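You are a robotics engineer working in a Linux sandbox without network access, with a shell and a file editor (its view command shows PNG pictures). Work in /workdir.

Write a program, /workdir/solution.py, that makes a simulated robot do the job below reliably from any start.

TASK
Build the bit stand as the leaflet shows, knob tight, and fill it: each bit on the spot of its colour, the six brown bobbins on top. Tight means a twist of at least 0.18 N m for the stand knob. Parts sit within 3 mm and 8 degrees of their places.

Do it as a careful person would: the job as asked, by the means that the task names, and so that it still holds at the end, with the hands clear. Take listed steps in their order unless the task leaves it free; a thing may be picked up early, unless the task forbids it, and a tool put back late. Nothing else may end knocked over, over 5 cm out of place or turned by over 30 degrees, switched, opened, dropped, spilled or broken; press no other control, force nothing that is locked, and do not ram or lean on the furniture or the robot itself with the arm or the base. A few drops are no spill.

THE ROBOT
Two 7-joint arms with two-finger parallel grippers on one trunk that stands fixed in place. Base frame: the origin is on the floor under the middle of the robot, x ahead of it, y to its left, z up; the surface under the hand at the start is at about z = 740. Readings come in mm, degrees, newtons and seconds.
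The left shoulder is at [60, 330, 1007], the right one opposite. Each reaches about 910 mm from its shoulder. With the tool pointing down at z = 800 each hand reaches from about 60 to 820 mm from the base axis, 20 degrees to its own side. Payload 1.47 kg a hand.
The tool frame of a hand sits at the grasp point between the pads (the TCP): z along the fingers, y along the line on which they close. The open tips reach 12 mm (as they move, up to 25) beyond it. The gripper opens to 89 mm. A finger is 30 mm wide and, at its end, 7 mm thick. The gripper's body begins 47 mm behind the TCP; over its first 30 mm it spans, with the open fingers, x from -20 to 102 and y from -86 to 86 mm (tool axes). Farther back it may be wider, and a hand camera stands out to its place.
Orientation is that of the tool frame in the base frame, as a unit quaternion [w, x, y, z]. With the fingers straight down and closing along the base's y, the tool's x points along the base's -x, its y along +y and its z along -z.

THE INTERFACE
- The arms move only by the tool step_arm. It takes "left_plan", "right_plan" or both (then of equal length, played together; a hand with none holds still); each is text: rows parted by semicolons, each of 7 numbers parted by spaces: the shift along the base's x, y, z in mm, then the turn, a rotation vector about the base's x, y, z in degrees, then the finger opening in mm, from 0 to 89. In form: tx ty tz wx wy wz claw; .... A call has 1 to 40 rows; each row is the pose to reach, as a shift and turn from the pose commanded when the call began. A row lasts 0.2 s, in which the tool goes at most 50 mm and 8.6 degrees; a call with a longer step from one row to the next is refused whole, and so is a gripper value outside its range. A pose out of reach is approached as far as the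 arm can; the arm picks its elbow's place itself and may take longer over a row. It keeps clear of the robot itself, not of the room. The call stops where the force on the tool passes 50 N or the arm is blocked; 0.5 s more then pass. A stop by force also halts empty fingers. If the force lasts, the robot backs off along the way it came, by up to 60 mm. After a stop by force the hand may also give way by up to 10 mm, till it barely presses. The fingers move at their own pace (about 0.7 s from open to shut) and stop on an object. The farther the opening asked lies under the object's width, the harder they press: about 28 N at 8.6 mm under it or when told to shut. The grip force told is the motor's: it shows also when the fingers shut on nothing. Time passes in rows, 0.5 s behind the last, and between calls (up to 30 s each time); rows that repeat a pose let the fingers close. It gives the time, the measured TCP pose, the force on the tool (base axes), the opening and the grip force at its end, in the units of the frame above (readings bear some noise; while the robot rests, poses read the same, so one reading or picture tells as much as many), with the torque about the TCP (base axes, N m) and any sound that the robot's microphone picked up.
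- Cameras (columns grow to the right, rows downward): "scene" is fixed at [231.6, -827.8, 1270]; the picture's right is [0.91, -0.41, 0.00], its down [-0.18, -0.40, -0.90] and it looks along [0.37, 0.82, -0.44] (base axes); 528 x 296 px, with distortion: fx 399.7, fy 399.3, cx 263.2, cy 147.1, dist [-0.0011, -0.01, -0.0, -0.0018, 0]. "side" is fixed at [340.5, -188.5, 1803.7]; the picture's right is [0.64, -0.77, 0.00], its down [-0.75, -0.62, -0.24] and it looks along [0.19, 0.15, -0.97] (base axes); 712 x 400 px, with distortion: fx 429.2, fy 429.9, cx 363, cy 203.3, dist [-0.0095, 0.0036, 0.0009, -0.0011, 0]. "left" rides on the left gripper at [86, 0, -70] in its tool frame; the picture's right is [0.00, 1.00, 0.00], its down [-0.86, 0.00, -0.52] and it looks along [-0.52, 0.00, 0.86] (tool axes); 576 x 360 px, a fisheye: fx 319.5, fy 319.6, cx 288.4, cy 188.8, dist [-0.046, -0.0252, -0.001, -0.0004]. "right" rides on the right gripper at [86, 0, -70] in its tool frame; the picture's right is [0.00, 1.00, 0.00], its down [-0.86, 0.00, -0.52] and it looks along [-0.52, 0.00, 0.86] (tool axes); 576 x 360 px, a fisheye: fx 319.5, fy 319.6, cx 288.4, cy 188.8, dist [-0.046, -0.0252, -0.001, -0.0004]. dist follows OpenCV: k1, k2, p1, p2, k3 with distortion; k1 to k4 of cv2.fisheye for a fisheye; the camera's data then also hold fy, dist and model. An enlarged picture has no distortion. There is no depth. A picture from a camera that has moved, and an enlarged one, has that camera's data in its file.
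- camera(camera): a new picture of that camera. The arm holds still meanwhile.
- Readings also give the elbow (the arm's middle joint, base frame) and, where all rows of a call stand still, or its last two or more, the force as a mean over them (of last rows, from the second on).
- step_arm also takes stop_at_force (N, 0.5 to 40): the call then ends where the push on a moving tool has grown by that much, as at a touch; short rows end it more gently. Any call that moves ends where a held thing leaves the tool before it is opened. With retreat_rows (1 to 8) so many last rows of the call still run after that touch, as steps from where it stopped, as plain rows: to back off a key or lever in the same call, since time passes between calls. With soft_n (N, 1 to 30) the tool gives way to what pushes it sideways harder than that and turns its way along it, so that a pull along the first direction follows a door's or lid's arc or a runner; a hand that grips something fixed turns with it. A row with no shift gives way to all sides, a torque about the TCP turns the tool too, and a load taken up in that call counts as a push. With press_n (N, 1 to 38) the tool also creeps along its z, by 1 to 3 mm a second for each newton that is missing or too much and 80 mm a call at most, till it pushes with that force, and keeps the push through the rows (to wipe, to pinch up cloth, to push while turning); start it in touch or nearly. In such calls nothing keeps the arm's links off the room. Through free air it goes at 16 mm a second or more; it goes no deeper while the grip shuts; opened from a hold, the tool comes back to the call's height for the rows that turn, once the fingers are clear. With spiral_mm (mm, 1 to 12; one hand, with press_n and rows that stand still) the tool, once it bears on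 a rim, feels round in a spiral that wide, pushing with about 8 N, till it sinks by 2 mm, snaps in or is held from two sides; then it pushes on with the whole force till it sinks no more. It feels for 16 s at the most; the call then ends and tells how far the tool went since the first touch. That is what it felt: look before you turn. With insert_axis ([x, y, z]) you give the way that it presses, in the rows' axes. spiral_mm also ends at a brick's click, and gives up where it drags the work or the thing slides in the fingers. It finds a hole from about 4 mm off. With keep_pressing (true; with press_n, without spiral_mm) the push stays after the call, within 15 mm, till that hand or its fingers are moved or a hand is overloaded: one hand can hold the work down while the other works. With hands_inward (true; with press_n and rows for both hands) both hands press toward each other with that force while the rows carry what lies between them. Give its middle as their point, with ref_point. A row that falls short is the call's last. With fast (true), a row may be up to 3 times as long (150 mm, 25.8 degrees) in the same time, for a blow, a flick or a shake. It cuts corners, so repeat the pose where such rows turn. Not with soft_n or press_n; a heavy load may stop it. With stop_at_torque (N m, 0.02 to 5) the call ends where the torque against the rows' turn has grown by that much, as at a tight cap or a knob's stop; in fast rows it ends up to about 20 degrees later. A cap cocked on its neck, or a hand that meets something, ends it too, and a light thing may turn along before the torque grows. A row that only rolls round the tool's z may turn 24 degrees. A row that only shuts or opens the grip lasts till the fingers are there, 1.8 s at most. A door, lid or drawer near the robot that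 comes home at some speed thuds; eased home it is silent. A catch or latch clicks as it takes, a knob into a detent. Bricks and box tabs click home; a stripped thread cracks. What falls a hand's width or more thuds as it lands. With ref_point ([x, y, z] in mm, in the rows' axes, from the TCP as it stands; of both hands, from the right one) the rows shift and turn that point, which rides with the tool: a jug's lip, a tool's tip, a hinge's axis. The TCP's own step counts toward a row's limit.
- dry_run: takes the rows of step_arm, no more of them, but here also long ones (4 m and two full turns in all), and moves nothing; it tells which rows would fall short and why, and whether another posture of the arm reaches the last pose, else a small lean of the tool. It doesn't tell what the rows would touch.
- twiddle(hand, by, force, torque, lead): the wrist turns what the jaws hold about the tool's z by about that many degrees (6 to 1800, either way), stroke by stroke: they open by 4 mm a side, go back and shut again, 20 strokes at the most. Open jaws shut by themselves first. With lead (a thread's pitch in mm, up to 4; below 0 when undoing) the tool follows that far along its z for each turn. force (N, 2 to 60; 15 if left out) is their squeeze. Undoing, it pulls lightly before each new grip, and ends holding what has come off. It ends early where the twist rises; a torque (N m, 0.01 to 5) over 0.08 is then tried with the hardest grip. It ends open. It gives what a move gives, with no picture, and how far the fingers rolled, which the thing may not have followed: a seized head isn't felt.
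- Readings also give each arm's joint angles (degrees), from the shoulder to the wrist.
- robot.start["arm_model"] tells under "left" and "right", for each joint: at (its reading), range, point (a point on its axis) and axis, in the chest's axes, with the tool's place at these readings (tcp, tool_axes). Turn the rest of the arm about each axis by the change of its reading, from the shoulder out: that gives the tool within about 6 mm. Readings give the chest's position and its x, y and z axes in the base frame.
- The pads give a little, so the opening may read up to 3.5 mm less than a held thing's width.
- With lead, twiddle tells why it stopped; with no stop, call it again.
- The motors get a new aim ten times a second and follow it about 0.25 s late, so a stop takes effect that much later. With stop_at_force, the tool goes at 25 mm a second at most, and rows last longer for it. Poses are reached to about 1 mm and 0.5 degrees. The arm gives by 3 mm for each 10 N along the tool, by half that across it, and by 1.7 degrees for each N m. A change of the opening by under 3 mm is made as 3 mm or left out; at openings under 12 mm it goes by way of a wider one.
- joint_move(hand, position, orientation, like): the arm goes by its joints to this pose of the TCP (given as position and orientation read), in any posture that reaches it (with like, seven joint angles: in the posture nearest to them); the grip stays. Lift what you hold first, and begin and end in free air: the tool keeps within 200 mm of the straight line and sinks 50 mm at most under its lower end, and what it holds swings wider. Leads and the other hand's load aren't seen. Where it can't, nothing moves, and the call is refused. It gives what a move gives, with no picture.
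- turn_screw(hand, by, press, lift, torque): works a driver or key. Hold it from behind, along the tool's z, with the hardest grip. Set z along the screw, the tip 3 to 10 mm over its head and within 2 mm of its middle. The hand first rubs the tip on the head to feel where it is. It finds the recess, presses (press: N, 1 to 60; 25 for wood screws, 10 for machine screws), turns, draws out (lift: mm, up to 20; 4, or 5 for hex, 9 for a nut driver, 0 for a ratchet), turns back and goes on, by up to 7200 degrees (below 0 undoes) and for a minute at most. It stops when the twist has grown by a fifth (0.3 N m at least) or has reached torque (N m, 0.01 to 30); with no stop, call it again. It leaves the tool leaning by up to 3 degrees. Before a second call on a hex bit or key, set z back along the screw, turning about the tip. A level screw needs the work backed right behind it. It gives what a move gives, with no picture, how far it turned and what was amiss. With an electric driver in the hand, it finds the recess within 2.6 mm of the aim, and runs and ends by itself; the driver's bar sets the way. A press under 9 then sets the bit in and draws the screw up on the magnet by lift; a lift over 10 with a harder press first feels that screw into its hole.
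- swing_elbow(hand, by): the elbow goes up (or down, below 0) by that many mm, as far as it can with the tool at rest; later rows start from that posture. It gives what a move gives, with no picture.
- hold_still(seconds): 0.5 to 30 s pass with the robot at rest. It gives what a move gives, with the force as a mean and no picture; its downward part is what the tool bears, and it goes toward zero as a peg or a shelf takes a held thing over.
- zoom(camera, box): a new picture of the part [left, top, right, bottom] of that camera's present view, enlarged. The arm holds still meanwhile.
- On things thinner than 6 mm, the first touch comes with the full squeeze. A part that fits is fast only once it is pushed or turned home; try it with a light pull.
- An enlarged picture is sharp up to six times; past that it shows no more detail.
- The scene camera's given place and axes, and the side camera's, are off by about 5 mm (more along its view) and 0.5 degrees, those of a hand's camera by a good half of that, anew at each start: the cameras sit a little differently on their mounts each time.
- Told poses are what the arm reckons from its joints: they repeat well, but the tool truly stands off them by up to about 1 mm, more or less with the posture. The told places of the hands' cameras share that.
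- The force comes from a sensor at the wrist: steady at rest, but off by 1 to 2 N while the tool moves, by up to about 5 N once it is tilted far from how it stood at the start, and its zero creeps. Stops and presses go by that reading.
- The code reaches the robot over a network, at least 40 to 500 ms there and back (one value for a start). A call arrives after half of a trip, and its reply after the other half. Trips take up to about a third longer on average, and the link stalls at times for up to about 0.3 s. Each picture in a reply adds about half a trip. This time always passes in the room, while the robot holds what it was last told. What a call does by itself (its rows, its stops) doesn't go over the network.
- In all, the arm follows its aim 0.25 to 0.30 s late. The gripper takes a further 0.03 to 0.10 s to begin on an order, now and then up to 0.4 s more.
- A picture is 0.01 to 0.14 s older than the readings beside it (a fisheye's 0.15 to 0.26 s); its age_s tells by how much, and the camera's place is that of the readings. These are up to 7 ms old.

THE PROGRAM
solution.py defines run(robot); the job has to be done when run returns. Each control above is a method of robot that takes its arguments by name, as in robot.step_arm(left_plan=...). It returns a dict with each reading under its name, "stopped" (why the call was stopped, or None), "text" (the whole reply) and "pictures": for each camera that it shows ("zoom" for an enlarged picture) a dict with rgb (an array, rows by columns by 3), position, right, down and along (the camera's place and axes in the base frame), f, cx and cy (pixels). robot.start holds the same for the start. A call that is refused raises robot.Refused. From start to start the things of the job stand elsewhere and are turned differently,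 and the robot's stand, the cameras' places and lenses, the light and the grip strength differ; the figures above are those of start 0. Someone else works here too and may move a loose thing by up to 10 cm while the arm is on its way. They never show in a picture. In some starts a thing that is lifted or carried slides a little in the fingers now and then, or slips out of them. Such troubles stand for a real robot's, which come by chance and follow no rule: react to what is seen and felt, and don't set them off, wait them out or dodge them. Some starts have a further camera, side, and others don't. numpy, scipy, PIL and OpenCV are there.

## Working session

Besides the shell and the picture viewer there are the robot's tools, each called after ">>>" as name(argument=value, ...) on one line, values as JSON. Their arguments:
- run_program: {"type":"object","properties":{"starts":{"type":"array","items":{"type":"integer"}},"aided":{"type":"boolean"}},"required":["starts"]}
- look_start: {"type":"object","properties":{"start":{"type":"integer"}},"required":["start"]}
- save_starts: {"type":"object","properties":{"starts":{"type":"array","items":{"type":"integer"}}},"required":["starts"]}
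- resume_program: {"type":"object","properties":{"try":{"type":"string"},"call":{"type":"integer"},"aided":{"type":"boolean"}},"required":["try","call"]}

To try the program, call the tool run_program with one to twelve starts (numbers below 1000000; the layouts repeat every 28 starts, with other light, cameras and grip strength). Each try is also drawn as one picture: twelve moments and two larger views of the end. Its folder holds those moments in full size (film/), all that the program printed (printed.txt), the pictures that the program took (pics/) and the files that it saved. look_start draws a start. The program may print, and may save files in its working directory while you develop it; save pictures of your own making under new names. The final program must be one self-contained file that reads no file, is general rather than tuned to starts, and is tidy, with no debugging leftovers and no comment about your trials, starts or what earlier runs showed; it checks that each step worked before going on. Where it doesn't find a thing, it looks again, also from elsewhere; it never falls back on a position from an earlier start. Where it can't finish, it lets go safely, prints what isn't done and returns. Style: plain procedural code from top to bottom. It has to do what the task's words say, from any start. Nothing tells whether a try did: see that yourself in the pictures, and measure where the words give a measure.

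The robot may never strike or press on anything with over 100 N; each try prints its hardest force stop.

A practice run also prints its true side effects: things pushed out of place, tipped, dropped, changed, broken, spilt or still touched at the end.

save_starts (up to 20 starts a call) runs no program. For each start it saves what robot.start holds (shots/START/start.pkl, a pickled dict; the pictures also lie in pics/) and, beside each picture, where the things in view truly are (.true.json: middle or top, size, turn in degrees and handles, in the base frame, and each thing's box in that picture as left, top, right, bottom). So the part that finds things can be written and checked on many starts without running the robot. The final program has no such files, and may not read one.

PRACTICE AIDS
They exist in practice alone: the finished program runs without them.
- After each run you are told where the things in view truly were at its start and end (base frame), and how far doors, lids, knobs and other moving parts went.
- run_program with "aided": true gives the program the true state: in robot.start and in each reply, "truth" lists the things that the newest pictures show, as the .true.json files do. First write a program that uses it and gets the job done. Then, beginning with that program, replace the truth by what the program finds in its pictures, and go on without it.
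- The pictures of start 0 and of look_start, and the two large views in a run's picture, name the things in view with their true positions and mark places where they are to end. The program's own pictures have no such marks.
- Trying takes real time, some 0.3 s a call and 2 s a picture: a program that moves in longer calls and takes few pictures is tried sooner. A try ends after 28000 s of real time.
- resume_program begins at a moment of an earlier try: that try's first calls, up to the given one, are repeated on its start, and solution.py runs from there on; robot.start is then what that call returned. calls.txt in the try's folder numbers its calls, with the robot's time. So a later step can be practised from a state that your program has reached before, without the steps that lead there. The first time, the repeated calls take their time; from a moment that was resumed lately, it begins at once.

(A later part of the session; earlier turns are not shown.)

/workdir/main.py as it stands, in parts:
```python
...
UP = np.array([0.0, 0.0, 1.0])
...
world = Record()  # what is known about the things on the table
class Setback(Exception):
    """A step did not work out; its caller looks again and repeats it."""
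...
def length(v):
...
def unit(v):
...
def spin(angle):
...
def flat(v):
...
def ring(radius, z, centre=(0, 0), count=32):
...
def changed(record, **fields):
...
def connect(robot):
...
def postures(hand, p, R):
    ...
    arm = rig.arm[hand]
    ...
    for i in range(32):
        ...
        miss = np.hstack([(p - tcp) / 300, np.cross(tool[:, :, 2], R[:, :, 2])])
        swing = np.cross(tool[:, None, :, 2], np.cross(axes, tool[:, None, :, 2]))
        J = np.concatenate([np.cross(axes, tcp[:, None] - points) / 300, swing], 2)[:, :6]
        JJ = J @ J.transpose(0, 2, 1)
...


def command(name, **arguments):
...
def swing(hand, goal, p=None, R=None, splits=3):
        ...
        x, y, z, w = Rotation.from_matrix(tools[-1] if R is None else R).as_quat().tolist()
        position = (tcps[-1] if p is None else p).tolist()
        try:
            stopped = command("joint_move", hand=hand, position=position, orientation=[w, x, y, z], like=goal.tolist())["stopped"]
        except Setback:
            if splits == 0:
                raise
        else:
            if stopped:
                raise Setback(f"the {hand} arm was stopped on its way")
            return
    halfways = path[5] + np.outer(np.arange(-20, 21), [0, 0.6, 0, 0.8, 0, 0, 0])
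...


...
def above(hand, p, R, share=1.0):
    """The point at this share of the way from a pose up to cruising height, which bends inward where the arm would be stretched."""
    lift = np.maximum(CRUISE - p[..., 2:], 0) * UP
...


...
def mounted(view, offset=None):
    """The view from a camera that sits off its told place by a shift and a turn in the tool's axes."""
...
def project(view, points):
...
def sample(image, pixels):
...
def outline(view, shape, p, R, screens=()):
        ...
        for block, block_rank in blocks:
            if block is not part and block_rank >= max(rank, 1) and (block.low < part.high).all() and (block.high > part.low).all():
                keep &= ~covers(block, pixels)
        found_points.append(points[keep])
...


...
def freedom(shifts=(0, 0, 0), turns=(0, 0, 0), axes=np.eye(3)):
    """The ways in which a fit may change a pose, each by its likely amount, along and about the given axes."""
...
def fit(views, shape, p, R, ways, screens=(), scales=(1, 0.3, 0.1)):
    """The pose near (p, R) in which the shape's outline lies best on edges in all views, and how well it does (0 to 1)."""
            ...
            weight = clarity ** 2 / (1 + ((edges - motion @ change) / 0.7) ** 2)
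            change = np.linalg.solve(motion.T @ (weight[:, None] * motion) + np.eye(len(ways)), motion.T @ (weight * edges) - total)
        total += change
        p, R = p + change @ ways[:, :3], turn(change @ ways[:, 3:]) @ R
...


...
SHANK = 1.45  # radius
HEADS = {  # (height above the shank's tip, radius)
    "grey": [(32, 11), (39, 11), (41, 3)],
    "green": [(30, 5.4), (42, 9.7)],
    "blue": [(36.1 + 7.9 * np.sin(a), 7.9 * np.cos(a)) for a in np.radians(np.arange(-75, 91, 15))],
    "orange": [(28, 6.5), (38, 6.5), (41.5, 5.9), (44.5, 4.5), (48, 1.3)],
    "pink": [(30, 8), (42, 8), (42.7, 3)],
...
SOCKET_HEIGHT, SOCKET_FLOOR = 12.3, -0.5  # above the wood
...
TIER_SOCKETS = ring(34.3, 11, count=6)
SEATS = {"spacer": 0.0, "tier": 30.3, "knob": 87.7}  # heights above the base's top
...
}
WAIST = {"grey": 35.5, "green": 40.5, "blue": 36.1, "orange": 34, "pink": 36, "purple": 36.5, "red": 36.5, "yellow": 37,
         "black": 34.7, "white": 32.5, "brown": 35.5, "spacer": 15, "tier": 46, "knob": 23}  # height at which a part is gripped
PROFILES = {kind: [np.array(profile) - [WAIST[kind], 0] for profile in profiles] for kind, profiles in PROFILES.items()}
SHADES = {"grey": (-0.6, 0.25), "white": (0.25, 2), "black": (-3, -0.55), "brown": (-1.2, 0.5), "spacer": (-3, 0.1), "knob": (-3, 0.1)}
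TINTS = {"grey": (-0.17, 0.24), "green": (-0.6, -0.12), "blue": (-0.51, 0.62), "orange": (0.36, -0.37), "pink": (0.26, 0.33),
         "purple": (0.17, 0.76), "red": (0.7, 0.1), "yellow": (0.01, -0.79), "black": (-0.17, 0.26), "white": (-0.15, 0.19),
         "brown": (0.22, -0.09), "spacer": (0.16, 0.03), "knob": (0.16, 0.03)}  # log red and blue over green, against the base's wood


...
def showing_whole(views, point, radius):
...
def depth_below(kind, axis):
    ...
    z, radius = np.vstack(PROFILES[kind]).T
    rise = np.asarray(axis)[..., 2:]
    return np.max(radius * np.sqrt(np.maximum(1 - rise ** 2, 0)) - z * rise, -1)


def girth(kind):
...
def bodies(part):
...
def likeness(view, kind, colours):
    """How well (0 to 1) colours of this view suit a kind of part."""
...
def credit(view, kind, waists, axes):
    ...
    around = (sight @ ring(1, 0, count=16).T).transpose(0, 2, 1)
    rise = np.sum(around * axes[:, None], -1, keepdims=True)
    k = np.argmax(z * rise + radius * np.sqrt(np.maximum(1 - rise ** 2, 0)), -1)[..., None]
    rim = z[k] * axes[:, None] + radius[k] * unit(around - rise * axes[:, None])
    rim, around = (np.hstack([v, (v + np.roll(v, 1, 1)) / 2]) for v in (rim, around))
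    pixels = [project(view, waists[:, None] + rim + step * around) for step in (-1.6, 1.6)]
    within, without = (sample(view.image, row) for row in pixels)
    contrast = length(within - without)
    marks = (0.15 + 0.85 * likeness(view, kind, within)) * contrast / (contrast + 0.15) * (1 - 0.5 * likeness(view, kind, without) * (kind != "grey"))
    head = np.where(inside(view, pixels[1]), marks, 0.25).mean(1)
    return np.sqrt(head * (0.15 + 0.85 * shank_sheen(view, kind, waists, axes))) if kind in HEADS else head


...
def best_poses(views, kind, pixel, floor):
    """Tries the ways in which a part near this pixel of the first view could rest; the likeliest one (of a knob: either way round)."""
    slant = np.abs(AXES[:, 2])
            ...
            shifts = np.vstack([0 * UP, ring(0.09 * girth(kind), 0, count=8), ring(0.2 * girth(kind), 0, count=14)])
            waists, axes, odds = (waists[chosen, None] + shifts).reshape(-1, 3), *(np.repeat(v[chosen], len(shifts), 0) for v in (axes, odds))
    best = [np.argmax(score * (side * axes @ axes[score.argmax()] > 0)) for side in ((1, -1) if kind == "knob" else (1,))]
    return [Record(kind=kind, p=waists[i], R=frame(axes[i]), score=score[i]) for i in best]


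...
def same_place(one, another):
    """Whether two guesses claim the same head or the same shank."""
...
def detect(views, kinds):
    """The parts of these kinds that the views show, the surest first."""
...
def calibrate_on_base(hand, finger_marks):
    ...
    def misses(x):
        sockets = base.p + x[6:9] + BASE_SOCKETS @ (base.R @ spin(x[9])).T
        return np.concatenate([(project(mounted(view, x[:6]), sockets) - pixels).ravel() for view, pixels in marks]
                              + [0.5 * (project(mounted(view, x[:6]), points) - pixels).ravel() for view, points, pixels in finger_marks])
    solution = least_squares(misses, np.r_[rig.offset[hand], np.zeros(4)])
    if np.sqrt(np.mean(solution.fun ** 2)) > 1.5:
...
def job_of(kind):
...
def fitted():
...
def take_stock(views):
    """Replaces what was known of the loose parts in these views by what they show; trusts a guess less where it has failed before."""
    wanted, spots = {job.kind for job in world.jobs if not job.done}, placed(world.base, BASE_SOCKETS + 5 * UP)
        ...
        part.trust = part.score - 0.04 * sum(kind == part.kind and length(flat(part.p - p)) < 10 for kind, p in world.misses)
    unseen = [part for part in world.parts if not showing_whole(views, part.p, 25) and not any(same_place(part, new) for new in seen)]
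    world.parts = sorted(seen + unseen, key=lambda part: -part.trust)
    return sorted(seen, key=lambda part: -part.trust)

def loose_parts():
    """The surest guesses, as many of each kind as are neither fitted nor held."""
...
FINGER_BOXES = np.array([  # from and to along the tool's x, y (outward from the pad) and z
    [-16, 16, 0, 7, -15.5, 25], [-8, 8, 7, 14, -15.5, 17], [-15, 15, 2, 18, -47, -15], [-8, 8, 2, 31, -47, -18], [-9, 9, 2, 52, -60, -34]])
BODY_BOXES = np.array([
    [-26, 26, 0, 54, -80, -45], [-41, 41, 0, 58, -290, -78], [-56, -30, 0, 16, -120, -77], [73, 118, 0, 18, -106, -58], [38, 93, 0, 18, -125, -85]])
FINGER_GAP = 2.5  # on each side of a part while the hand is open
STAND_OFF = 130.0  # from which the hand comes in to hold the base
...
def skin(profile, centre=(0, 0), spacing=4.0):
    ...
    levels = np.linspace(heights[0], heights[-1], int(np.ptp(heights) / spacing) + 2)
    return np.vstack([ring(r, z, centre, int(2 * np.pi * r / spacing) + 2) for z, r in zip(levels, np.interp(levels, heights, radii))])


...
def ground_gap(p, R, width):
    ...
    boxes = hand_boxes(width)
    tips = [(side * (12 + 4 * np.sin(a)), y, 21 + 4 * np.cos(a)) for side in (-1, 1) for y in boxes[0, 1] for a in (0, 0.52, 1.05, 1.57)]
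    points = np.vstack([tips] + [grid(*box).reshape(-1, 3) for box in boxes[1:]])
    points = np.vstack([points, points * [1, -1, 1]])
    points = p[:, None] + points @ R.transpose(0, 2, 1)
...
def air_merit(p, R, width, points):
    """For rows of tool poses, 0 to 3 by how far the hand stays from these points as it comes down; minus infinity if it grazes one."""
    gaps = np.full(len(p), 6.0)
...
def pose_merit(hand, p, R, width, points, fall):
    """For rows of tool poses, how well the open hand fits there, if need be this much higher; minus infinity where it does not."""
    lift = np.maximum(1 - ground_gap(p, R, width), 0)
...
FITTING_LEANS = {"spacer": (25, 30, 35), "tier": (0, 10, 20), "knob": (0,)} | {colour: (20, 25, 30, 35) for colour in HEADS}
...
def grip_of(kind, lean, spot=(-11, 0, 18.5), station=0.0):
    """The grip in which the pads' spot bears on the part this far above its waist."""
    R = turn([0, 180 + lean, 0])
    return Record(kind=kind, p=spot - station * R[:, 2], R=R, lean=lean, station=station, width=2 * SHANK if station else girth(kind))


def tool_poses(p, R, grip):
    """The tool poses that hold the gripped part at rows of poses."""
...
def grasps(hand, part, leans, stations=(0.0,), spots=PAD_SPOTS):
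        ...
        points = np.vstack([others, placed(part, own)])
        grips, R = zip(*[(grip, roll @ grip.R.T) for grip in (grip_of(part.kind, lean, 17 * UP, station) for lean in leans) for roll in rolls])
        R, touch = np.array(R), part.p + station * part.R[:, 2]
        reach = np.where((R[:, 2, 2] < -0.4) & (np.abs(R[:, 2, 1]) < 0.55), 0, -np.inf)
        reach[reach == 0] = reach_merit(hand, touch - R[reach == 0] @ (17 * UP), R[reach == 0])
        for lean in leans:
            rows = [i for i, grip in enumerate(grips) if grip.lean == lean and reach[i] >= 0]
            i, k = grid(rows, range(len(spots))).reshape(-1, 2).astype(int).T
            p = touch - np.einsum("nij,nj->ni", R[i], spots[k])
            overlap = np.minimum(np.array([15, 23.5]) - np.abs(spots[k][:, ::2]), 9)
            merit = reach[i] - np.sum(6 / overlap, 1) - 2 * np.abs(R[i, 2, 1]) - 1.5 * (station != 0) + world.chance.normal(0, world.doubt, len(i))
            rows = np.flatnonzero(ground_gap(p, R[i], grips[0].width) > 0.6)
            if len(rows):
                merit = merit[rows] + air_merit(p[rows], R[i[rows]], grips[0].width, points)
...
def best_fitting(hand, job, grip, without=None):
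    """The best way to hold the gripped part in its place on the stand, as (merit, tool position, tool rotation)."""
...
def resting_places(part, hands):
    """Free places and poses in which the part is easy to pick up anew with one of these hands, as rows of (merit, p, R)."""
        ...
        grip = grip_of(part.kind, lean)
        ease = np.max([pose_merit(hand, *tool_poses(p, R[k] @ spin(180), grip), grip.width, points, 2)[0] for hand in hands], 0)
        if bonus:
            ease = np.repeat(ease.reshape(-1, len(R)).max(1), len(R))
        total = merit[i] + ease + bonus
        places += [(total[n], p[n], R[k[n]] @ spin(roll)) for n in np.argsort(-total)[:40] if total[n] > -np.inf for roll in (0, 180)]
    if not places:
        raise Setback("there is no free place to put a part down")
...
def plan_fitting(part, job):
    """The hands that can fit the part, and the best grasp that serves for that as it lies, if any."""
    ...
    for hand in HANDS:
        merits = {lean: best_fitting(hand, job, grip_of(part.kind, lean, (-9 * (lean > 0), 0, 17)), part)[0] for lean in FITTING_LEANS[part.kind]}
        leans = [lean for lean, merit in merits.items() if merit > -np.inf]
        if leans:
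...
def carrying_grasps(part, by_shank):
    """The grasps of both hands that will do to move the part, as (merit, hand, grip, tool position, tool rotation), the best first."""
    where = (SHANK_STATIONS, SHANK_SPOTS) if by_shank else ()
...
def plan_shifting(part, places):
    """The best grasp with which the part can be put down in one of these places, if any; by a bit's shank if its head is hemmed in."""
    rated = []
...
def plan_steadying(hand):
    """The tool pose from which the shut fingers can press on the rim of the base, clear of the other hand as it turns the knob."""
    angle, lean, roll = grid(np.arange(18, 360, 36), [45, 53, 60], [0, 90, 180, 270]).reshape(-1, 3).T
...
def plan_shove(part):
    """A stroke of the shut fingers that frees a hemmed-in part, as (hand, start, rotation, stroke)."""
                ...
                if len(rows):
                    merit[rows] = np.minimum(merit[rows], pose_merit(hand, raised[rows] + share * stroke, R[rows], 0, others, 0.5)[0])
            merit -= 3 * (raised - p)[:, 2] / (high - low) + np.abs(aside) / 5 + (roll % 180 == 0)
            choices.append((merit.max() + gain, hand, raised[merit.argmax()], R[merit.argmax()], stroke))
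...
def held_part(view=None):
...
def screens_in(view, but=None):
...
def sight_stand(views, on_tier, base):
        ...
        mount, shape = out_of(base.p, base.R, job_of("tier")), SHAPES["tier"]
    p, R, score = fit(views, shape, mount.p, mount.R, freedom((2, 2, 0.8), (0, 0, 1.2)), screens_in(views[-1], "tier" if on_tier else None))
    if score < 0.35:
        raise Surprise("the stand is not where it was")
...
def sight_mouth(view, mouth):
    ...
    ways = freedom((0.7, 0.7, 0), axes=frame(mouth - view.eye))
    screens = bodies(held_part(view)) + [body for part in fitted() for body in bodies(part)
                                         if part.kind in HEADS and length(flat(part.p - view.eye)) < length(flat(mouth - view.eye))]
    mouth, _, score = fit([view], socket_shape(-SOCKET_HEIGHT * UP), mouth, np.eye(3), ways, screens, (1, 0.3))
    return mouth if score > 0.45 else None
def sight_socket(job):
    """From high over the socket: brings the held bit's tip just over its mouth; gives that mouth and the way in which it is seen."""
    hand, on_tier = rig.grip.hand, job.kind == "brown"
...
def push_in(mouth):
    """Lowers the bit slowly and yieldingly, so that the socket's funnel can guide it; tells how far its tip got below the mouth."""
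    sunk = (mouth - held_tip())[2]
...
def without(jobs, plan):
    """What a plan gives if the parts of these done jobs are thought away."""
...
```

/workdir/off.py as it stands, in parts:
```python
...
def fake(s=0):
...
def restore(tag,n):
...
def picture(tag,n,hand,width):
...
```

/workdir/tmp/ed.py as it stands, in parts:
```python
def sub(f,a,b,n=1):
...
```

```bash
cd /workdir && cat src/i_job.py
```

```text
# ---------------------------------------------------------------- the job

MOST_ROUNDS = 18  # for one job


def list_jobs():
    """The leaflet's parts with their steps, each with its pose in the base's own frame."""
    jobs = [Record(kind=colour, name=colour + " bit", step=i // 5, p=BASE_SOCKETS[SPOTS.index(colour)] + SOCKET_FLOOR * UP)
            for i, colour in enumerate(LOWER_BITS)]
    jobs += [Record(kind=kind, name=kind, step=2 + i, p=height * UP) for i, (kind, height) in enumerate(SEATS.items())]
    jobs += [Record(kind="brown", name="brown bobbin", step=5, p=foot + (SEATS["tier"] + SOCKET_FLOOR) * UP) for foot in TIER_SOCKETS]
    return [changed(job, p=job.p + WAIST[job.kind] * UP, R=np.eye(3), tried=False, tight=False, done=False, rounds=0, setbacks=0)
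            for job in jobs]


def gap_between(one, another):
    ours, theirs = (placed(part, np.vstack(SKINS[part.kind]))[::5] for part in (one, another))
    return length(ours[:, None] - theirs).min()


def without(jobs, plan):
    """What a plan gives if the parts of these done jobs are thought away."""
    for job in jobs:
        job.done = False
    try:
        return plan()
    finally:
        for job in jobs:
            job.done = True


def lay_aside(part, grasp, job=None):
    """Moves a loose part, or the seated part of a done job, to a free place."""
    seen = hover_over(part, *grasp)
    forget(part)
    if job:
        job.done, job.tried = False, True
    pick(seen, *grasp[:2])
    if job:
        job.tried = False
    put_down(HANDS)
    world.last_seen = None


def fewest_barring(jobs, plan):
    """As few of these done jobs as must be thought away for a plan to succeed, the first ones by preference."""
    if not jobs or not without(jobs, plan):
        return []
    for job in jobs[::-1]:
        rest = [one for one in jobs if one is not job]
        jobs = rest if rest and without(rest, plan) else jobs
    return jobs


def unseat_for(part, ways):
    """For a part that fell onto the stand: takes out one of the seated bits that bar one of these ways; tells whether it did."""
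    seated = [job for job in world.jobs if job.done and job.kind in HEADS and seat_of(job).p[2] > part.p[2] - 10]
    seated = sorted(seated, key=lambda job: gap_between(part, seat_of(job)))[:7]
    for way in ways:
        for job in fewest_barring(seated, way):
            bit = seat_of(job)
            grasp = without([job], lambda: plan_shifting(bit, resting_places(bit, HANDS)))
            if grasp:
                lay_aside(bit, grasp, job)
                return True
    return False


def on_stand(part):
    return length(flat(part.p - world.base.p)) < BASE_RADIUS


def make_room(part):
    """Frees a hemmed-in part: lays a neighbour aside, or else shoves the part itself."""
    stroke = plan_shove(part)
    ways = [lambda: carrying_grasps(part, False), lambda: part.kind in HEADS and carrying_grasps(part, True), lambda: plan_shove(part)]
    if on_stand(part) and unseat_for(part, ways[:1] if stroke else ways):
        return
    for near in sorted((near for near in loose_parts() if near is not part), key=lambda near: gap_between(part, near)):
        grasp = gap_between(part, near) < (15 if stroke else 60) and plan_shifting(near, resting_places(near, HANDS))
        if grasp:
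            return lay_aside(near, grasp)
    if not stroke:
        raise Setback(f"the {part.kind} part is hemmed in")
    shove(part, *stroke)


def work_on(job):
    """One round of a job: its part is fitted, or driven home, or laid out so that it can be gripped for fitting."""
    part = inspect(job) if job.tried else None
    if accept(job, part, seat_of(job)):
        return
    job.tried = bool(part)
    part = part or locate(job.kind)
    for _ in range(3):
        hands, fitting = plan_fitting(part, job)
        if job.tried and not fitting:
            raise Setback(f"the {job.name} cannot be gripped in its place")
        grasp = fitting or plan_shifting(part, resting_places(part, hands))
        if not grasp:
            return make_room(part)
        world.last_seen = part.p
        world.misses.append((part.kind, part.p))
        seen = hover_over(part, *grasp)
        as_planned = length(seen.p - part.p) < 3.5 and abs(seen.R[:, 2] @ part.R[:, 2]) > np.cos(np.radians(8))
        part.p, part.R = seen.p, seen.R
        if as_planned:
            break
    if job.tried:
        return press_home(job, part, *grasp[:2])
    pick(part, *grasp[:2])
    forget(part)
    world.misses.pop()
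    if fitting:
        fit_part(job)
    else:
        put_down(hands)


def attempt(action, *arguments, times=3):
    """Repeats an action till it works, each time a little differently; tells whether it did."""
    for _ in range(times):
        try:
            action(*arguments)
            return True
        except TROUBLES as setback:
            print(setback)
            world.doubt = min(world.doubt + 0.5, 1.5)
    return False


def pursue(job):
    """Works on a job till it is done, or has had three more setbacks while its part is not in the way of the others."""
    world.last_seen, patience = None, job.setbacks + 3
    while not job.done and job.rounds < MOST_ROUNDS:
        if job.setbacks >= patience and not any(part.kind == job.kind and on_stand(part) for part in loose_parts()):
            return
        job.rounds += 1
        world.doubt = min(0.3 * job.setbacks, 1.5)
        try:
            if not world.stand_known:
                find_stand()
            work_on(job)
        except TROUBLES as setback:
            print(f"{job.name}: {setback}")
            job.setbacks += 1
            world.stand_known &= not isinstance(setback, Surprise)
            attempt(let_go)


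def do_jobs():
    """Does the jobs step by step, the far bobbins first; one that keeps failing waits for the others of its step."""
    while True:
        step = min((job.step for job in world.jobs if not job.done), default=None)
        waiting = [job for job in world.jobs if job.step == step and not job.done and job.rounds < MOST_ROUNDS]
        if not waiting:
            return
        pursue(min(waiting, key=lambda job: (job.setbacks // 3, -seat_of(job).p[0] * (job.kind == "brown"))))


def review():
    """Looks the stand over; a bit that is not in its socket is taken up again as a job."""
    world.doubt = 0
    views = find_stand()
    for job in world.jobs:
        if job.done and job.kind in HEADS and not (seen_in_seat(views, seat_of(job), 0) or inspect(job)):
            job.done, job.tried = False, True


def run(robot):
    connect(robot)
    world.jobs, world.parts, world.misses, world.snags, world.bumps = list_jobs(), [], [], [], []
    world.doubt, world.chance, world.stand_known = 0.0, np.random.default_rng(0), True
    if attempt(get_bearings, times=5):
        do_jobs()
        attempt(review)
        do_jobs()
    for hand in HANDS:
        attempt(park, hand)
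    for job in world.jobs:
        if not job.done:
            print("not done:", job.name)
```

```bash
cd /workdir && cat build.py && cat tmp/ed.py && awk 'length>130 {print FILENAME":"FNR": "length}' src/*.py && python - <<'E'
import ast,re,collections
src=open('main.py').read()
t=ast.parse(src)
names=[]
for n in t.body:
    if isinstance(n,(ast.FunctionDef,ast.ClassDef)): names.append(n.name)
    if isinstance(n,ast.Assign):
        for x in ast.walk(n.targets[0]):
            if isinstance(x,ast.Name): names.append(x.id)
c=collections.Counter(x.id for x in ast.walk(t) if isinstance(x,ast.Name) and isinstance(x.ctx,ast.Load))
print('unused',[n for n in names if not c[n]])
for f in ast.walk(t):
    if isinstance(f,ast.FunctionDef):
        loads={x.id for x in ast.walk(f) if isinstance(x,ast.Name) and isinstance(x.ctx,ast.Load)}
        st={x.id for x in ast.walk(f) if isinstance(x,ast.Name) and isinstance(x.ctx,ast.Store)}|{a.arg for a in f.args.args}
        u=st-loads-{'_'}
        if u: print(f.name,'unused',u)
        sh=st&set(names)
        if sh: print(f.name,'shadows',sh)
E
```

```text
import glob
open('/workdir/main.py','w').write(''.join(open(f).read() for f in sorted(glob.glob('/workdir/src/[a-z]_*.py'))))
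def sub(f,a,b,n=1):
    s=open(f'/workdir/src/{f}.py').read(); assert s.count(a)>=1,(f,a[:60]); assert n==0 or s.count(a)==n,(f,a[:60],s.count(a)); open(f'/workdir/src/{f}.py','w').write(s.replace(a,b))
def cut(f,name,new):
    "replace a top-level def"
    import re
    s=open(f'/workdir/src/{f}.py').read(); m=re.search(r'^def '+name+r'\(.*?(?=^\S|\Z)',s,re.S|re.M); assert m,name
    body=m[0]; tail=body[len(body.rstrip('\n')):]
    open(f'/workdir/src/{f}.py','w').write(s[:m.start()]+((new.strip('\n')+tail) if new else '')+s[m.end():])
src/b_arm.py:177: 132
src/c_eye.py:105: 132
src/c_eye.py:176: 132
src/d_models.py:42: 135
src/d_models.py:45: 134
src/e_scene.py:244: 150
src/e_scene.py:257: 135
src/e_scene.py:266: 142
src/f_survey.py:89: 138
src/f_survey.py:150: 134
src/f_survey.py:160: 134
src/g_plan.py:6: 139
src/g_plan.py:8: 148
src/g_plan.py:18: 135
src/g_plan.py:59: 137
src/g_plan.py:70: 135
src/g_plan.py:98: 131
src/g_plan.py:127: 134
src/g_plan.py:144: 143
src/g_plan.py:153: 147
src/g_plan.py:215: 134
src/g_plan.py:240: 146
src/g_plan.py:252: 135
src/g_plan.py:259: 135
src/g_plan.py:282: 131
src/g_plan.py:328: 134
src/h_act.py:242: 140
src/h_act.py:255: 132
src/h_act.py:261: 133
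src/h_act.py:277: 132
src/i_job.py:13: 134
src/i_job.py:78: 135
unused ['run']
postures shadows {'swing'}
depth_below shadows {'rise'}
credit shadows {'rise', 'without', 'within'}
obstacles shadows {'without'}
best_fitting shadows {'without'}
best_resting shadows {'without'}
```

```bash
cd /workdir && cp -r src tmp/src_before_tidy && cp main.py tmp/main_before_tidy.py && cd tmp && cat > e_tidy.py <<'E'
from ed import *
# ---- arms
sub('b_arm','''        swing = np.cross(tool[:, None, :, 2], np.cross(axes, tool[:, None, :, 2]))
        J = np.concatenate([np.cross(axes, tcp[:, None] - points) / 300, swing], 2)[:, :6]''','''        tilts = np.cross(tool[:, None, :, 2], np.cross(axes, tool[:, None, :, 2]))
        J = np.concatenate([np.cross(axes, tcp[:, None] - points) / 300, tilts], 2)[:, :6]''')
sub('b_arm','''"""The point at this share of the way from a pose up to cruising height, which bends inward where the arm would be stretched."""''',
 '''"""The point at this share of the way up to cruising height; that way bends inward where the arm would be stretched."""''')
sub('b_arm','''        position = (tcps[-1] if p is None else p).tolist()
        try:
            stopped = command("joint_move", hand=hand, position=position, orientation=[w, x, y, z], like=goal.tolist())["stopped"]
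        except Setback:
            if splits == 0:
                raise
        else:
            if stopped:
                raise Setback(f"the {hand} arm was stopped on its way")
            return''','''        position = (tcps[-1] if p is None else p).tolist()
        try:
            reply = command("joint_move", hand=hand, position=position, orientation=[w, x, y, z], like=goal.tolist())
        except Setback:
            if splits == 0:
                raise
        else:
            if reply["stopped"]:
                raise Setback(f"the {hand} arm was stopped on its way: {reply['stopped']}")
            return''')
# ---- eye
sub('c_eye','''            if block is not part and block_rank >= max(rank, 1) and (block.low < part.high).all() and (block.high > part.low).all():
''','''            overlaps = block is not part and (block.low < part.high).all() and (block.high > part.low).all()
            if overlaps and block_rank >= max(rank, 1):
''')
sub('c_eye','''            change = np.linalg.solve(motion.T @ (weight[:, None] * motion) + np.eye(len(ways)), motion.T @ (weight * edges) - total)
''','''            stiffness = motion.T @ (weight[:, None] * motion) + np.eye(len(ways))
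            change = np.linalg.solve(stiffness, motion.T @ (weight * edges) - total)
''')
# ---- models
sub('d_models','''SHADES = {"grey": (-0.6, 0.25), "white": (0.25, 2), "black": (-3, -0.55), "brown": (-1.2, 0.5), "spacer": (-3, 0.1), "knob": (-3, 0.1)}
TINTS = {"grey": (-0.17, 0.24), "green": (-0.6, -0.12), "blue": (-0.51, 0.62), "orange": (0.36, -0.37), "pink": (0.26, 0.33),
         "purple": (0.17, 0.76), "red": (0.7, 0.1), "yellow": (0.01, -0.79), "black": (-0.17, 0.26), "white": (-0.15, 0.19),
         "brown": (0.22, -0.09), "spacer": (0.16, 0.03), "knob": (0.16, 0.03)}  # log red and blue over green, against the base's wood
''','''SHADES = {  # least and most log brightness, against the picture's median
    "grey": (-0.6, 0.25), "white": (0.25, 2), "black": (-3, -0.55), "brown": (-1.2, 0.5), "spacer": (-3, 0.1), "knob": (-3, 0.1),
}
TINTS = {  # log red and blue over green, against the base's wood
    "grey": (-0.17, 0.24), "green": (-0.6, -0.12), "blue": (-0.51, 0.62), "orange": (0.36, -0.37), "pink": (0.26, 0.33),
    "purple": (0.17, 0.76), "red": (0.7, 0.1), "yellow": (0.01, -0.79), "black": (-0.17, 0.26), "white": (-0.15, 0.19),
    "brown": (0.22, -0.09), "spacer": (0.16, 0.03), "knob": (0.16, 0.03),
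}
''')
sub('d_models','''WAIST = {"grey": 35.5, "green": 40.5, "blue": 36.1, "orange": 34, "pink": 36, "purple": 36.5, "red": 36.5, "yellow": 37,
         "black": 34.7, "white": 32.5, "brown": 35.5, "spacer": 15, "tier": 46, "knob": 23}  # height at which a part is gripped
''','''WAIST = {  # height at which a part is gripped
    "grey": 35.5, "green": 40.5, "blue": 36.1, "orange": 34, "pink": 36, "purple": 36.5, "red": 36.5, "yellow": 37,
    "black": 34.7, "white": 32.5, "brown": 35.5, "spacer": 15, "tier": 46, "knob": 23,
}
''')
# ---- scene
sub('e_scene','''    rise = np.asarray(axis)[..., 2:]
    return np.max(radius * np.sqrt(np.maximum(1 - rise ** 2, 0)) - z * rise, -1)''','''    slope = np.asarray(axis)[..., 2:]
    return np.max(radius * np.sqrt(np.maximum(1 - slope ** 2, 0)) - z * slope, -1)''')
sub('e_scene','''    rise = np.sum(around * axes[:, None], -1, keepdims=True)
    k = np.argmax(z * rise + radius * np.sqrt(np.maximum(1 - rise ** 2, 0)), -1)[..., None]
    rim = z[k] * axes[:, None] + radius[k] * unit(around - rise * axes[:, None])''','''    slope = np.sum(around * axes[:, None], -1, keepdims=True)
    k = np.argmax(z * slope + radius * np.sqrt(np.maximum(1 - slope ** 2, 0)), -1)[..., None]
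    rim = z[k] * axes[:, None] + radius[k] * unit(around - slope * axes[:, None])''')
sub('e_scene','''    within, without = (sample(view.image, row) for row in pixels)
    contrast = length(within - without)
    marks = (0.15 + 0.85 * likeness(view, kind, within)) * contrast / (contrast + 0.15) * (1 - 0.5 * likeness(view, kind, without) * (kind != "grey"))
''','''    inner, outer = (sample(view.image, row) for row in pixels)
    contrast = length(inner - outer)
    marks = (0.15 + 0.85 * likeness(view, kind, inner)) * contrast / (contrast + 0.15)
    marks *= 1 - 0.5 * likeness(view, kind, outer) * (kind != "grey")
''')
sub('e_scene','''"""Tries the ways in which a part near this pixel of the first view could rest; the likeliest one (of a knob: either way round)."""''',
 '''"""The likeliest way in which a part could rest near this pixel of the first view (of a knob: either way round)."""''')
sub('e_scene','''            waists, axes, odds = (waists[chosen, None] + shifts).reshape(-1, 3), *(np.repeat(v[chosen], len(shifts), 0) for v in (axes, odds))
''','''            waists = (waists[chosen, None] + shifts).reshape(-1, 3)
            axes, odds = (np.repeat(v[chosen], len(shifts), 0) for v in (axes, odds))
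''')
# ---- survey
sub('f_survey','''        return np.concatenate([(project(mounted(view, x[:6]), sockets) - pixels).ravel() for view, pixels in marks]
                              + [0.5 * (project(mounted(view, x[:6]), points) - pixels).ravel() for view, points, pixels in finger_marks])
''','''        on_base = [project(mounted(view, x[:6]), sockets) - pixels for view, pixels in marks]
        on_fingers = [0.5 * (project(mounted(view, x[:6]), points) - pixels) for view, points, pixels in finger_marks]
        return np.vstack(on_base + on_fingers).ravel()
''')
sub('f_survey','''"""Replaces what was known of the loose parts in these views by what they show; trusts a guess less where it has failed before."""''',
 '''"""Notes the loose parts that these views show; trusts a guess less at a place where it has failed before."""''')
sub('f_survey','''    unseen = [part for part in world.parts if not showing_whole(views, part.p, 25) and not any(same_place(part, new) for new in seen)]
''','''    unseen = [part for part in world.parts
              if not showing_whole(views, part.p, 25) and not any(same_place(part, new) for new in seen)]
''')
# ---- plan
sub('g_plan','''    [-16, 16, 0, 7, -15.5, 25], [-8, 8, 7, 14, -15.5, 17], [-15, 15, 2, 18, -47, -15], [-8, 8, 2, 31, -47, -18], [-9, 9, 2, 52, -60, -34]])''',
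'''    [-16, 16, 0, 7, -15.5, 25], [-8, 8, 7, 14, -15.5, 17], [-15, 15, 2, 18, -47, -15],
    [-8, 8, 2, 31, -47, -18], [-9, 9, 2, 52, -60, -34]])''')
sub('g_plan','''    [-26, 26, 0, 54, -80, -45], [-41, 41, 0, 58, -290, -78], [-56, -30, 0, 16, -120, -77], [73, 118, 0, 18, -106, -58], [38, 93, 0, 18, -125, -85]])''',
'''    [-26, 26, 0, 54, -80, -45], [-41, 41, 0, 58, -290, -78], [-56, -30, 0, 16, -120, -77],
    [73, 118, 0, 18, -106, -58], [38, 93, 0, 18, -125, -85]])''')
sub('g_plan','''    return np.vstack([ring(r, z, centre, int(2 * np.pi * r / spacing) + 2) for z, r in zip(levels, np.interp(levels, heights, radii))])
''','''    radii = np.interp(levels, heights, radii)
    return np.vstack([ring(radius, z, centre, int(2 * np.pi * radius / spacing) + 2) for z, radius in zip(levels, radii)])
''')
sub('g_plan','''    tips = [(side * (12 + 4 * np.sin(a)), y, 21 + 4 * np.cos(a)) for side in (-1, 1) for y in boxes[0, 1] for a in (0, 0.52, 1.05, 1.57)]
''','''    tips = [(side * (12 + 4 * np.sin(a)), y, 21 + 4 * np.cos(a))
            for side in (-1, 1) for y in boxes[0, 1] for a in (0, 0.52, 1.05, 1.57)]
''')
sub('g_plan','''"""For rows of tool poses, 0 to 3 by how far the hand stays from these points as it comes down; minus infinity if it grazes one."""''',
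 '''"""For rows of tool poses, 0 to 3 by how far the hand keeps from these points on its way down; minus infinity if too near."""''')
sub('g_plan','''"""For rows of tool poses, how well the open hand fits there, if need be this much higher; minus infinity where it does not."""''',
 '''"""For rows of tool poses, how well the open hand fits there, if need be this much higher; and its positions then."""''')
sub('g_plan','''    return Record(kind=kind, p=spot - station * R[:, 2], R=R, lean=lean, station=station, width=2 * SHANK if station else girth(kind))
''','''    width = 2 * SHANK if station else girth(kind)
    return Record(kind=kind, p=spot - station * R[:, 2], R=R, lean=lean, station=station, width=width)
''')
sub('g_plan','''        grips, R = zip(*[(grip, roll @ grip.R.T) for grip in (grip_of(part.kind, lean, 17 * UP, station) for lean in leans) for roll in rolls])
        R, touch = np.array(R), part.p + station * part.R[:, 2]
''','''        grips = [grip_of(part.kind, lean, 17 * UP, station) for lean in leans]
        R, touch = np.vstack([rolls @ grip.R.T for grip in grips]), part.p + station * part.R[:, 2]
''')
sub('g_plan','''            rows = [i for i, grip in enumerate(grips) if grip.lean == lean and reach[i] >= 0]
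''','''            rows = np.flatnonzero((np.repeat(leans, len(rolls)) == lean) & (reach >= 0))
''')
sub('g_plan','''            merit = reach[i] - np.sum(6 / overlap, 1) - 2 * np.abs(R[i, 2, 1]) - 1.5 * (station != 0) + world.chance.normal(0, world.doubt, len(i))
''','''            merit = reach[i] - np.sum(6 / overlap, 1) - 2 * np.abs(R[i, 2, 1]) - 1.5 * (station != 0)
            merit += world.chance.normal(0, world.doubt, len(i))
''')
sub('g_plan','''        ease = np.max([pose_merit(hand, *tool_poses(p, R[k] @ spin(180), grip), grip.width, points, 2)[0] for hand in hands], 0)
''','''        tools = tool_poses(p, R[k] @ spin(180), grip)
        ease = np.max([pose_merit(hand, *tools, grip.width, points, 2)[0] for hand in hands], 0)
''')
sub('g_plan','''        places += [(total[n], p[n], R[k[n]] @ spin(roll)) for n in np.argsort(-total)[:40] if total[n] > -np.inf for roll in (0, 180)]
''','''        best = [n for n in np.argsort(-total)[:40] if total[n] > -np.inf]
        places += [(total[n], p[n], R[k[n]] @ spin(roll)) for n in best for roll in (0, 180)]
''')
sub('g_plan','''        merits = {lean: best_fitting(hand, job, grip_of(part.kind, lean, (-9 * (lean > 0), 0, 17)), part)[0] for lean in FITTING_LEANS[part.kind]}
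''','''        grips = [grip_of(part.kind, lean, (-9 * (lean > 0), 0, 17)) for lean in FITTING_LEANS[part.kind]]
        merits = {grip.lean: best_fitting(hand, job, grip, part)[0] for grip in grips}
''')
sub('g_plan','''"""The grasps of both hands that will do to move the part, as (merit, hand, grip, tool position, tool rotation), the best first."""''',
 '''"""The grasps that will do to move the part, as (merit, hand, grip, tool position, tool rotation), the best first."""''')
sub('g_plan','''"""The best grasp with which the part can be put down in one of these places, if any; by a bit's shank if its head is hemmed in."""''',
 '''"""The best grasp for putting the part down in one of these places, if any; by a bit's shank if its head is hemmed in."""''')
sub('g_plan','''"""The tool pose from which the shut fingers can press on the rim of the base, clear of the other hand as it turns the knob."""''',
 '''"""The tool pose from which the shut fingers can press on the base's rim, clear of the hand that turns the knob."""''')
sub('g_plan','''                    merit[rows] = np.minimum(merit[rows], pose_merit(hand, raised[rows] + share * stroke, R[rows], 0, others, 0.5)[0])
''','''                    on_the_way = pose_merit(hand, raised[rows] + share * stroke, R[rows], 0, others, 0.5)[0]
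                    merit[rows] = np.minimum(merit[rows], on_the_way)
''')
# ---- act
sub('h_act','''    p, R, score = fit(views, shape, mount.p, mount.R, freedom((2, 2, 0.8), (0, 0, 1.2)), screens_in(views[-1], "tier" if on_tier else None))
''','''    screens = screens_in(views[-1], "tier" if on_tier else None)
    p, R, score = fit(views, shape, mount.p, mount.R, freedom((2, 2, 0.8), (0, 0, 1.2)), screens)
''')
sub('h_act','''    screens = bodies(held_part(view)) + [body for part in fitted() for body in bodies(part)
                                         if part.kind in HEADS and length(flat(part.p - view.eye)) < length(flat(mouth - view.eye))]
''','''    nearer = [part for part in fitted() if part.kind in HEADS and length(flat(part.p - view.eye)) < length(flat(mouth - view.eye))]
    screens = [body for part in [held_part(view)] + nearer for body in bodies(part)]
''')
sub('h_act','''    nearer = [part for part in fitted() if part.kind in HEADS and length(flat(part.p - view.eye)) < length(flat(mouth - view.eye))]
''','''    distance = length(flat(mouth - view.eye))
    nearer = [part for part in fitted() if part.kind in HEADS and length(flat(part.p - view.eye)) < distance]
''')
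sub('h_act','''"""From high over the socket: brings the held bit's tip just over its mouth; gives that mouth and the way in which it is seen."""''',
 '''"""From high over the socket: brings the held bit's tip just over its mouth; gives that mouth and the line of sight."""''')
sub('h_act','''"""Lowers the bit slowly and yieldingly, so that the socket's funnel can guide it; tells how far its tip got below the mouth."""''',
 '''"""Lowers the bit slowly and yieldingly, so that the socket's funnel can guide it; tells how deep its tip got."""''')
# ---- job
sub('i_job','''    return [changed(job, p=job.p + WAIST[job.kind] * UP, R=np.eye(3), tried=False, tight=False, done=False, rounds=0, setbacks=0)
            for job in jobs]''','''    return [changed(job, p=job.p + WAIST[job.kind] * UP, R=np.eye(3), tried=False, tight=False, done=False, rounds=0, setbacks=0)
            for job in jobs]''')
sub('i_job','''    jobs += [Record(kind="brown", name="brown bobbin", step=5, p=foot + (SEATS["tier"] + SOCKET_FLOOR) * UP) for foot in TIER_SOCKETS]
''','''    jobs += [Record(kind="brown", name="brown bobbin", step=5, p=foot + (SEATS["tier"] + SOCKET_FLOOR) * UP)
             for foot in TIER_SOCKETS]
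''')
sub('i_job','''    ways = [lambda: carrying_grasps(part, False), lambda: part.kind in HEADS and carrying_grasps(part, True), lambda: plan_shove(part)]
''','''    ways = [lambda: carrying_grasps(part, by_shank=False),
            lambda: part.kind in HEADS and carrying_grasps(part, by_shank=True),
            lambda: plan_shove(part)]
''')
sub('i_job','def without(jobs, plan):','def thought_away(jobs, plan):')
sub('i_job','without(jobs, plan)','thought_away(jobs, plan)')
sub('i_job','without(rest, plan)','thought_away(rest, plan)')
sub('i_job','without([job], lambda','thought_away([job], lambda')
E
python e_tidy.py && cd .. && python build.py && awk 'length>130 {print FILENAME":"FNR": "length}' src/*.py; grep -n "without(" *.py | grep -v main | head; cat t51.py; cat off.py
```

```text
exec(open('t50.py').read().split('rng=')[0])
for n in (556,665):
    fake(28); restore('22_28',n); part=[p for p in loose_parts() if p.kind=='black'][0]; part.p=np.array([623,11,777.4]); part.R=frame([-.83,.56,.02]); print(sim(part))
"offline helpers"
import pickle,numpy as np,cv2,time
import main as M
from main import *
from montage import montage
np.set_printoptions(precision=2,suppress=True,linewidth=200)
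def fake(s=0):
    st=pickle.load(open(f'/workdir/shots/{s}/start.pkl','rb')); connect(Record(start=st,Refused=KeyError)); return st
def rgb_of(view,g=0.7): return np.clip((np.clip(np.exp(view.image)-12,0,255)[...,::-1]/255.)**g*255,0,255).astype(np.uint8).copy()
def draw(view,shape,p,R,im=None,col=(0,255,0),screens=()):
    if im is None: im=rgb_of(view)
    X,N=outline(view,shape,p,R,screens)
    for u,v in project(view,X): cv2.circle(im,(int(round(u)),int(round(v))),0,col,-1)
    return im

import glob,json,re
from PIL import Image
def rundir(tag): return sorted(glob.glob(f'/workdir/runs/{tag.split("_")[0].zfill(3)}_start{tag.split("_")[1]}*'))[0]
def restore(tag,n):
    d=rundir(tag); ks=sorted(int(f.split('/')[-1][:-4]) for f in glob.glob(d+'/state/*.pkl')); k=max([k for k in ks if k<=n] or ks[:1])
    w,r=pickle.load(open(f'{d}/state/{k}.pkl','rb')); world.bumps=[]; vars(world).update(w); vars(rig).update(r)
def picture(tag,n,hand,width):
    zs=[int(l.split()[0]) for l in open(rundir(tag)+'/calls.txt') if l.split()[-1]=='zoom']; fs=sorted(glob.glob(rundir(tag)+'/pics/*_zoom.json'),key=lambda f:int(f.split('/')[-1].split('_')[0]))
    f=fs[zs.index(n-(tag[:2]=='12')*sum(int(k)<n for k in re.findall(r'#(\d+) \w+ REFUSED',open(rundir(tag)+'/log.txt').read())))][:-5]; pic=json.load(open(f+'.json')); pic['rgb']=np.array(Image.open(f+'.png').convert('RGB'))
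    rig.readings[hand+'_grip_width']=width; v=view_of(pic,hand); v.n=n; return v
def nums(s): return np.array(s.split(),float)
def sheet(ims,W=320,labels=None,out='/workdir/tmp/m.png'):
    ims=[cv2.resize(im,None,fx=W/max(im.shape[:2]),fy=W/max(im.shape[:2]),interpolation=cv2.INTER_AREA) for im in ims]; montage(ims,min(len(ims),1280//W),out,1,labels)
```

```bash
cd /workdir && cat > t52.py <<'E'
import sys,pickle,glob,importlib.util,numpy as np,copy,time
def load(f,n):
    s=importlib.util.spec_from_file_location(n,f); m=importlib.util.module_from_spec(s); s.loader.exec_module(m); return m
A,B=load('tmp/main_before_tidy.py','A'),load('main.py','B')
def flatten(x):
    if x is None: return [0]
    if isinstance(x,str): return [len(x)]
    if isinstance(x,A.Record): return flatten([x.p,x.R])
    if isinstance(x,(list,tuple)): return [v for e in x for v in flatten(e)]
    return list(np.ravel(x))
import off
out=[]
for M in (A,B):
    st=pickle.load(open('shots/29/start.pkl','rb')); M.connect(M.Record(start=st,Refused=KeyError))
    f=sorted(glob.glob('runs/022_start29/state/*.pkl'),key=lambda f:int(f.split('/')[-1][:-4]))[0]
    w,r=pickle.load(open(f,'rb')); M.world.bumps=[]; vars(M.world).update(w); vars(M.rig).update(r); M.world.doubt=.5
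    res=[]
    for part in M.loose_parts()[:5]:
        res.append(M.plan_fitting(part,M.job_of(part.kind))[1])
        res.append(M.plan_shifting(part,M.resting_places(part,M.HANDS)))
    res.append(M.plan_shove(M.loose_parts()[0]))
    off.fake(29); off.restore('22_29',0)
    zs=[int(l.split()[0]) for l in open('runs/022_start29/calls.txt') if l.split()[-1]=='zoom']
    vs=[off.picture('22_29',n,'right',89) for n in zs[6:8]]
    res.append([(p.p,p.score) for p in M.detect(vs,set(M.TINTS))]); print(len(res[-1]))
    out.append(np.array(flatten(res)))
print(out[0].shape,out[1].shape,np.abs(out[0]-out[1]).max())
E
time python t52.py
```

```text
6
6
(194,) (194,) 0.0
real	0m20.902s
user	0m21.773s
sys	0m0.233s
```

```bash
cd /workdir && echo '{"real":6500,"setbacks":18}' > opt.json && cat solution.py && python -c "import trial"
```

```text
import sys; sys.path.insert(0,"/workdir")
from trial import run
```

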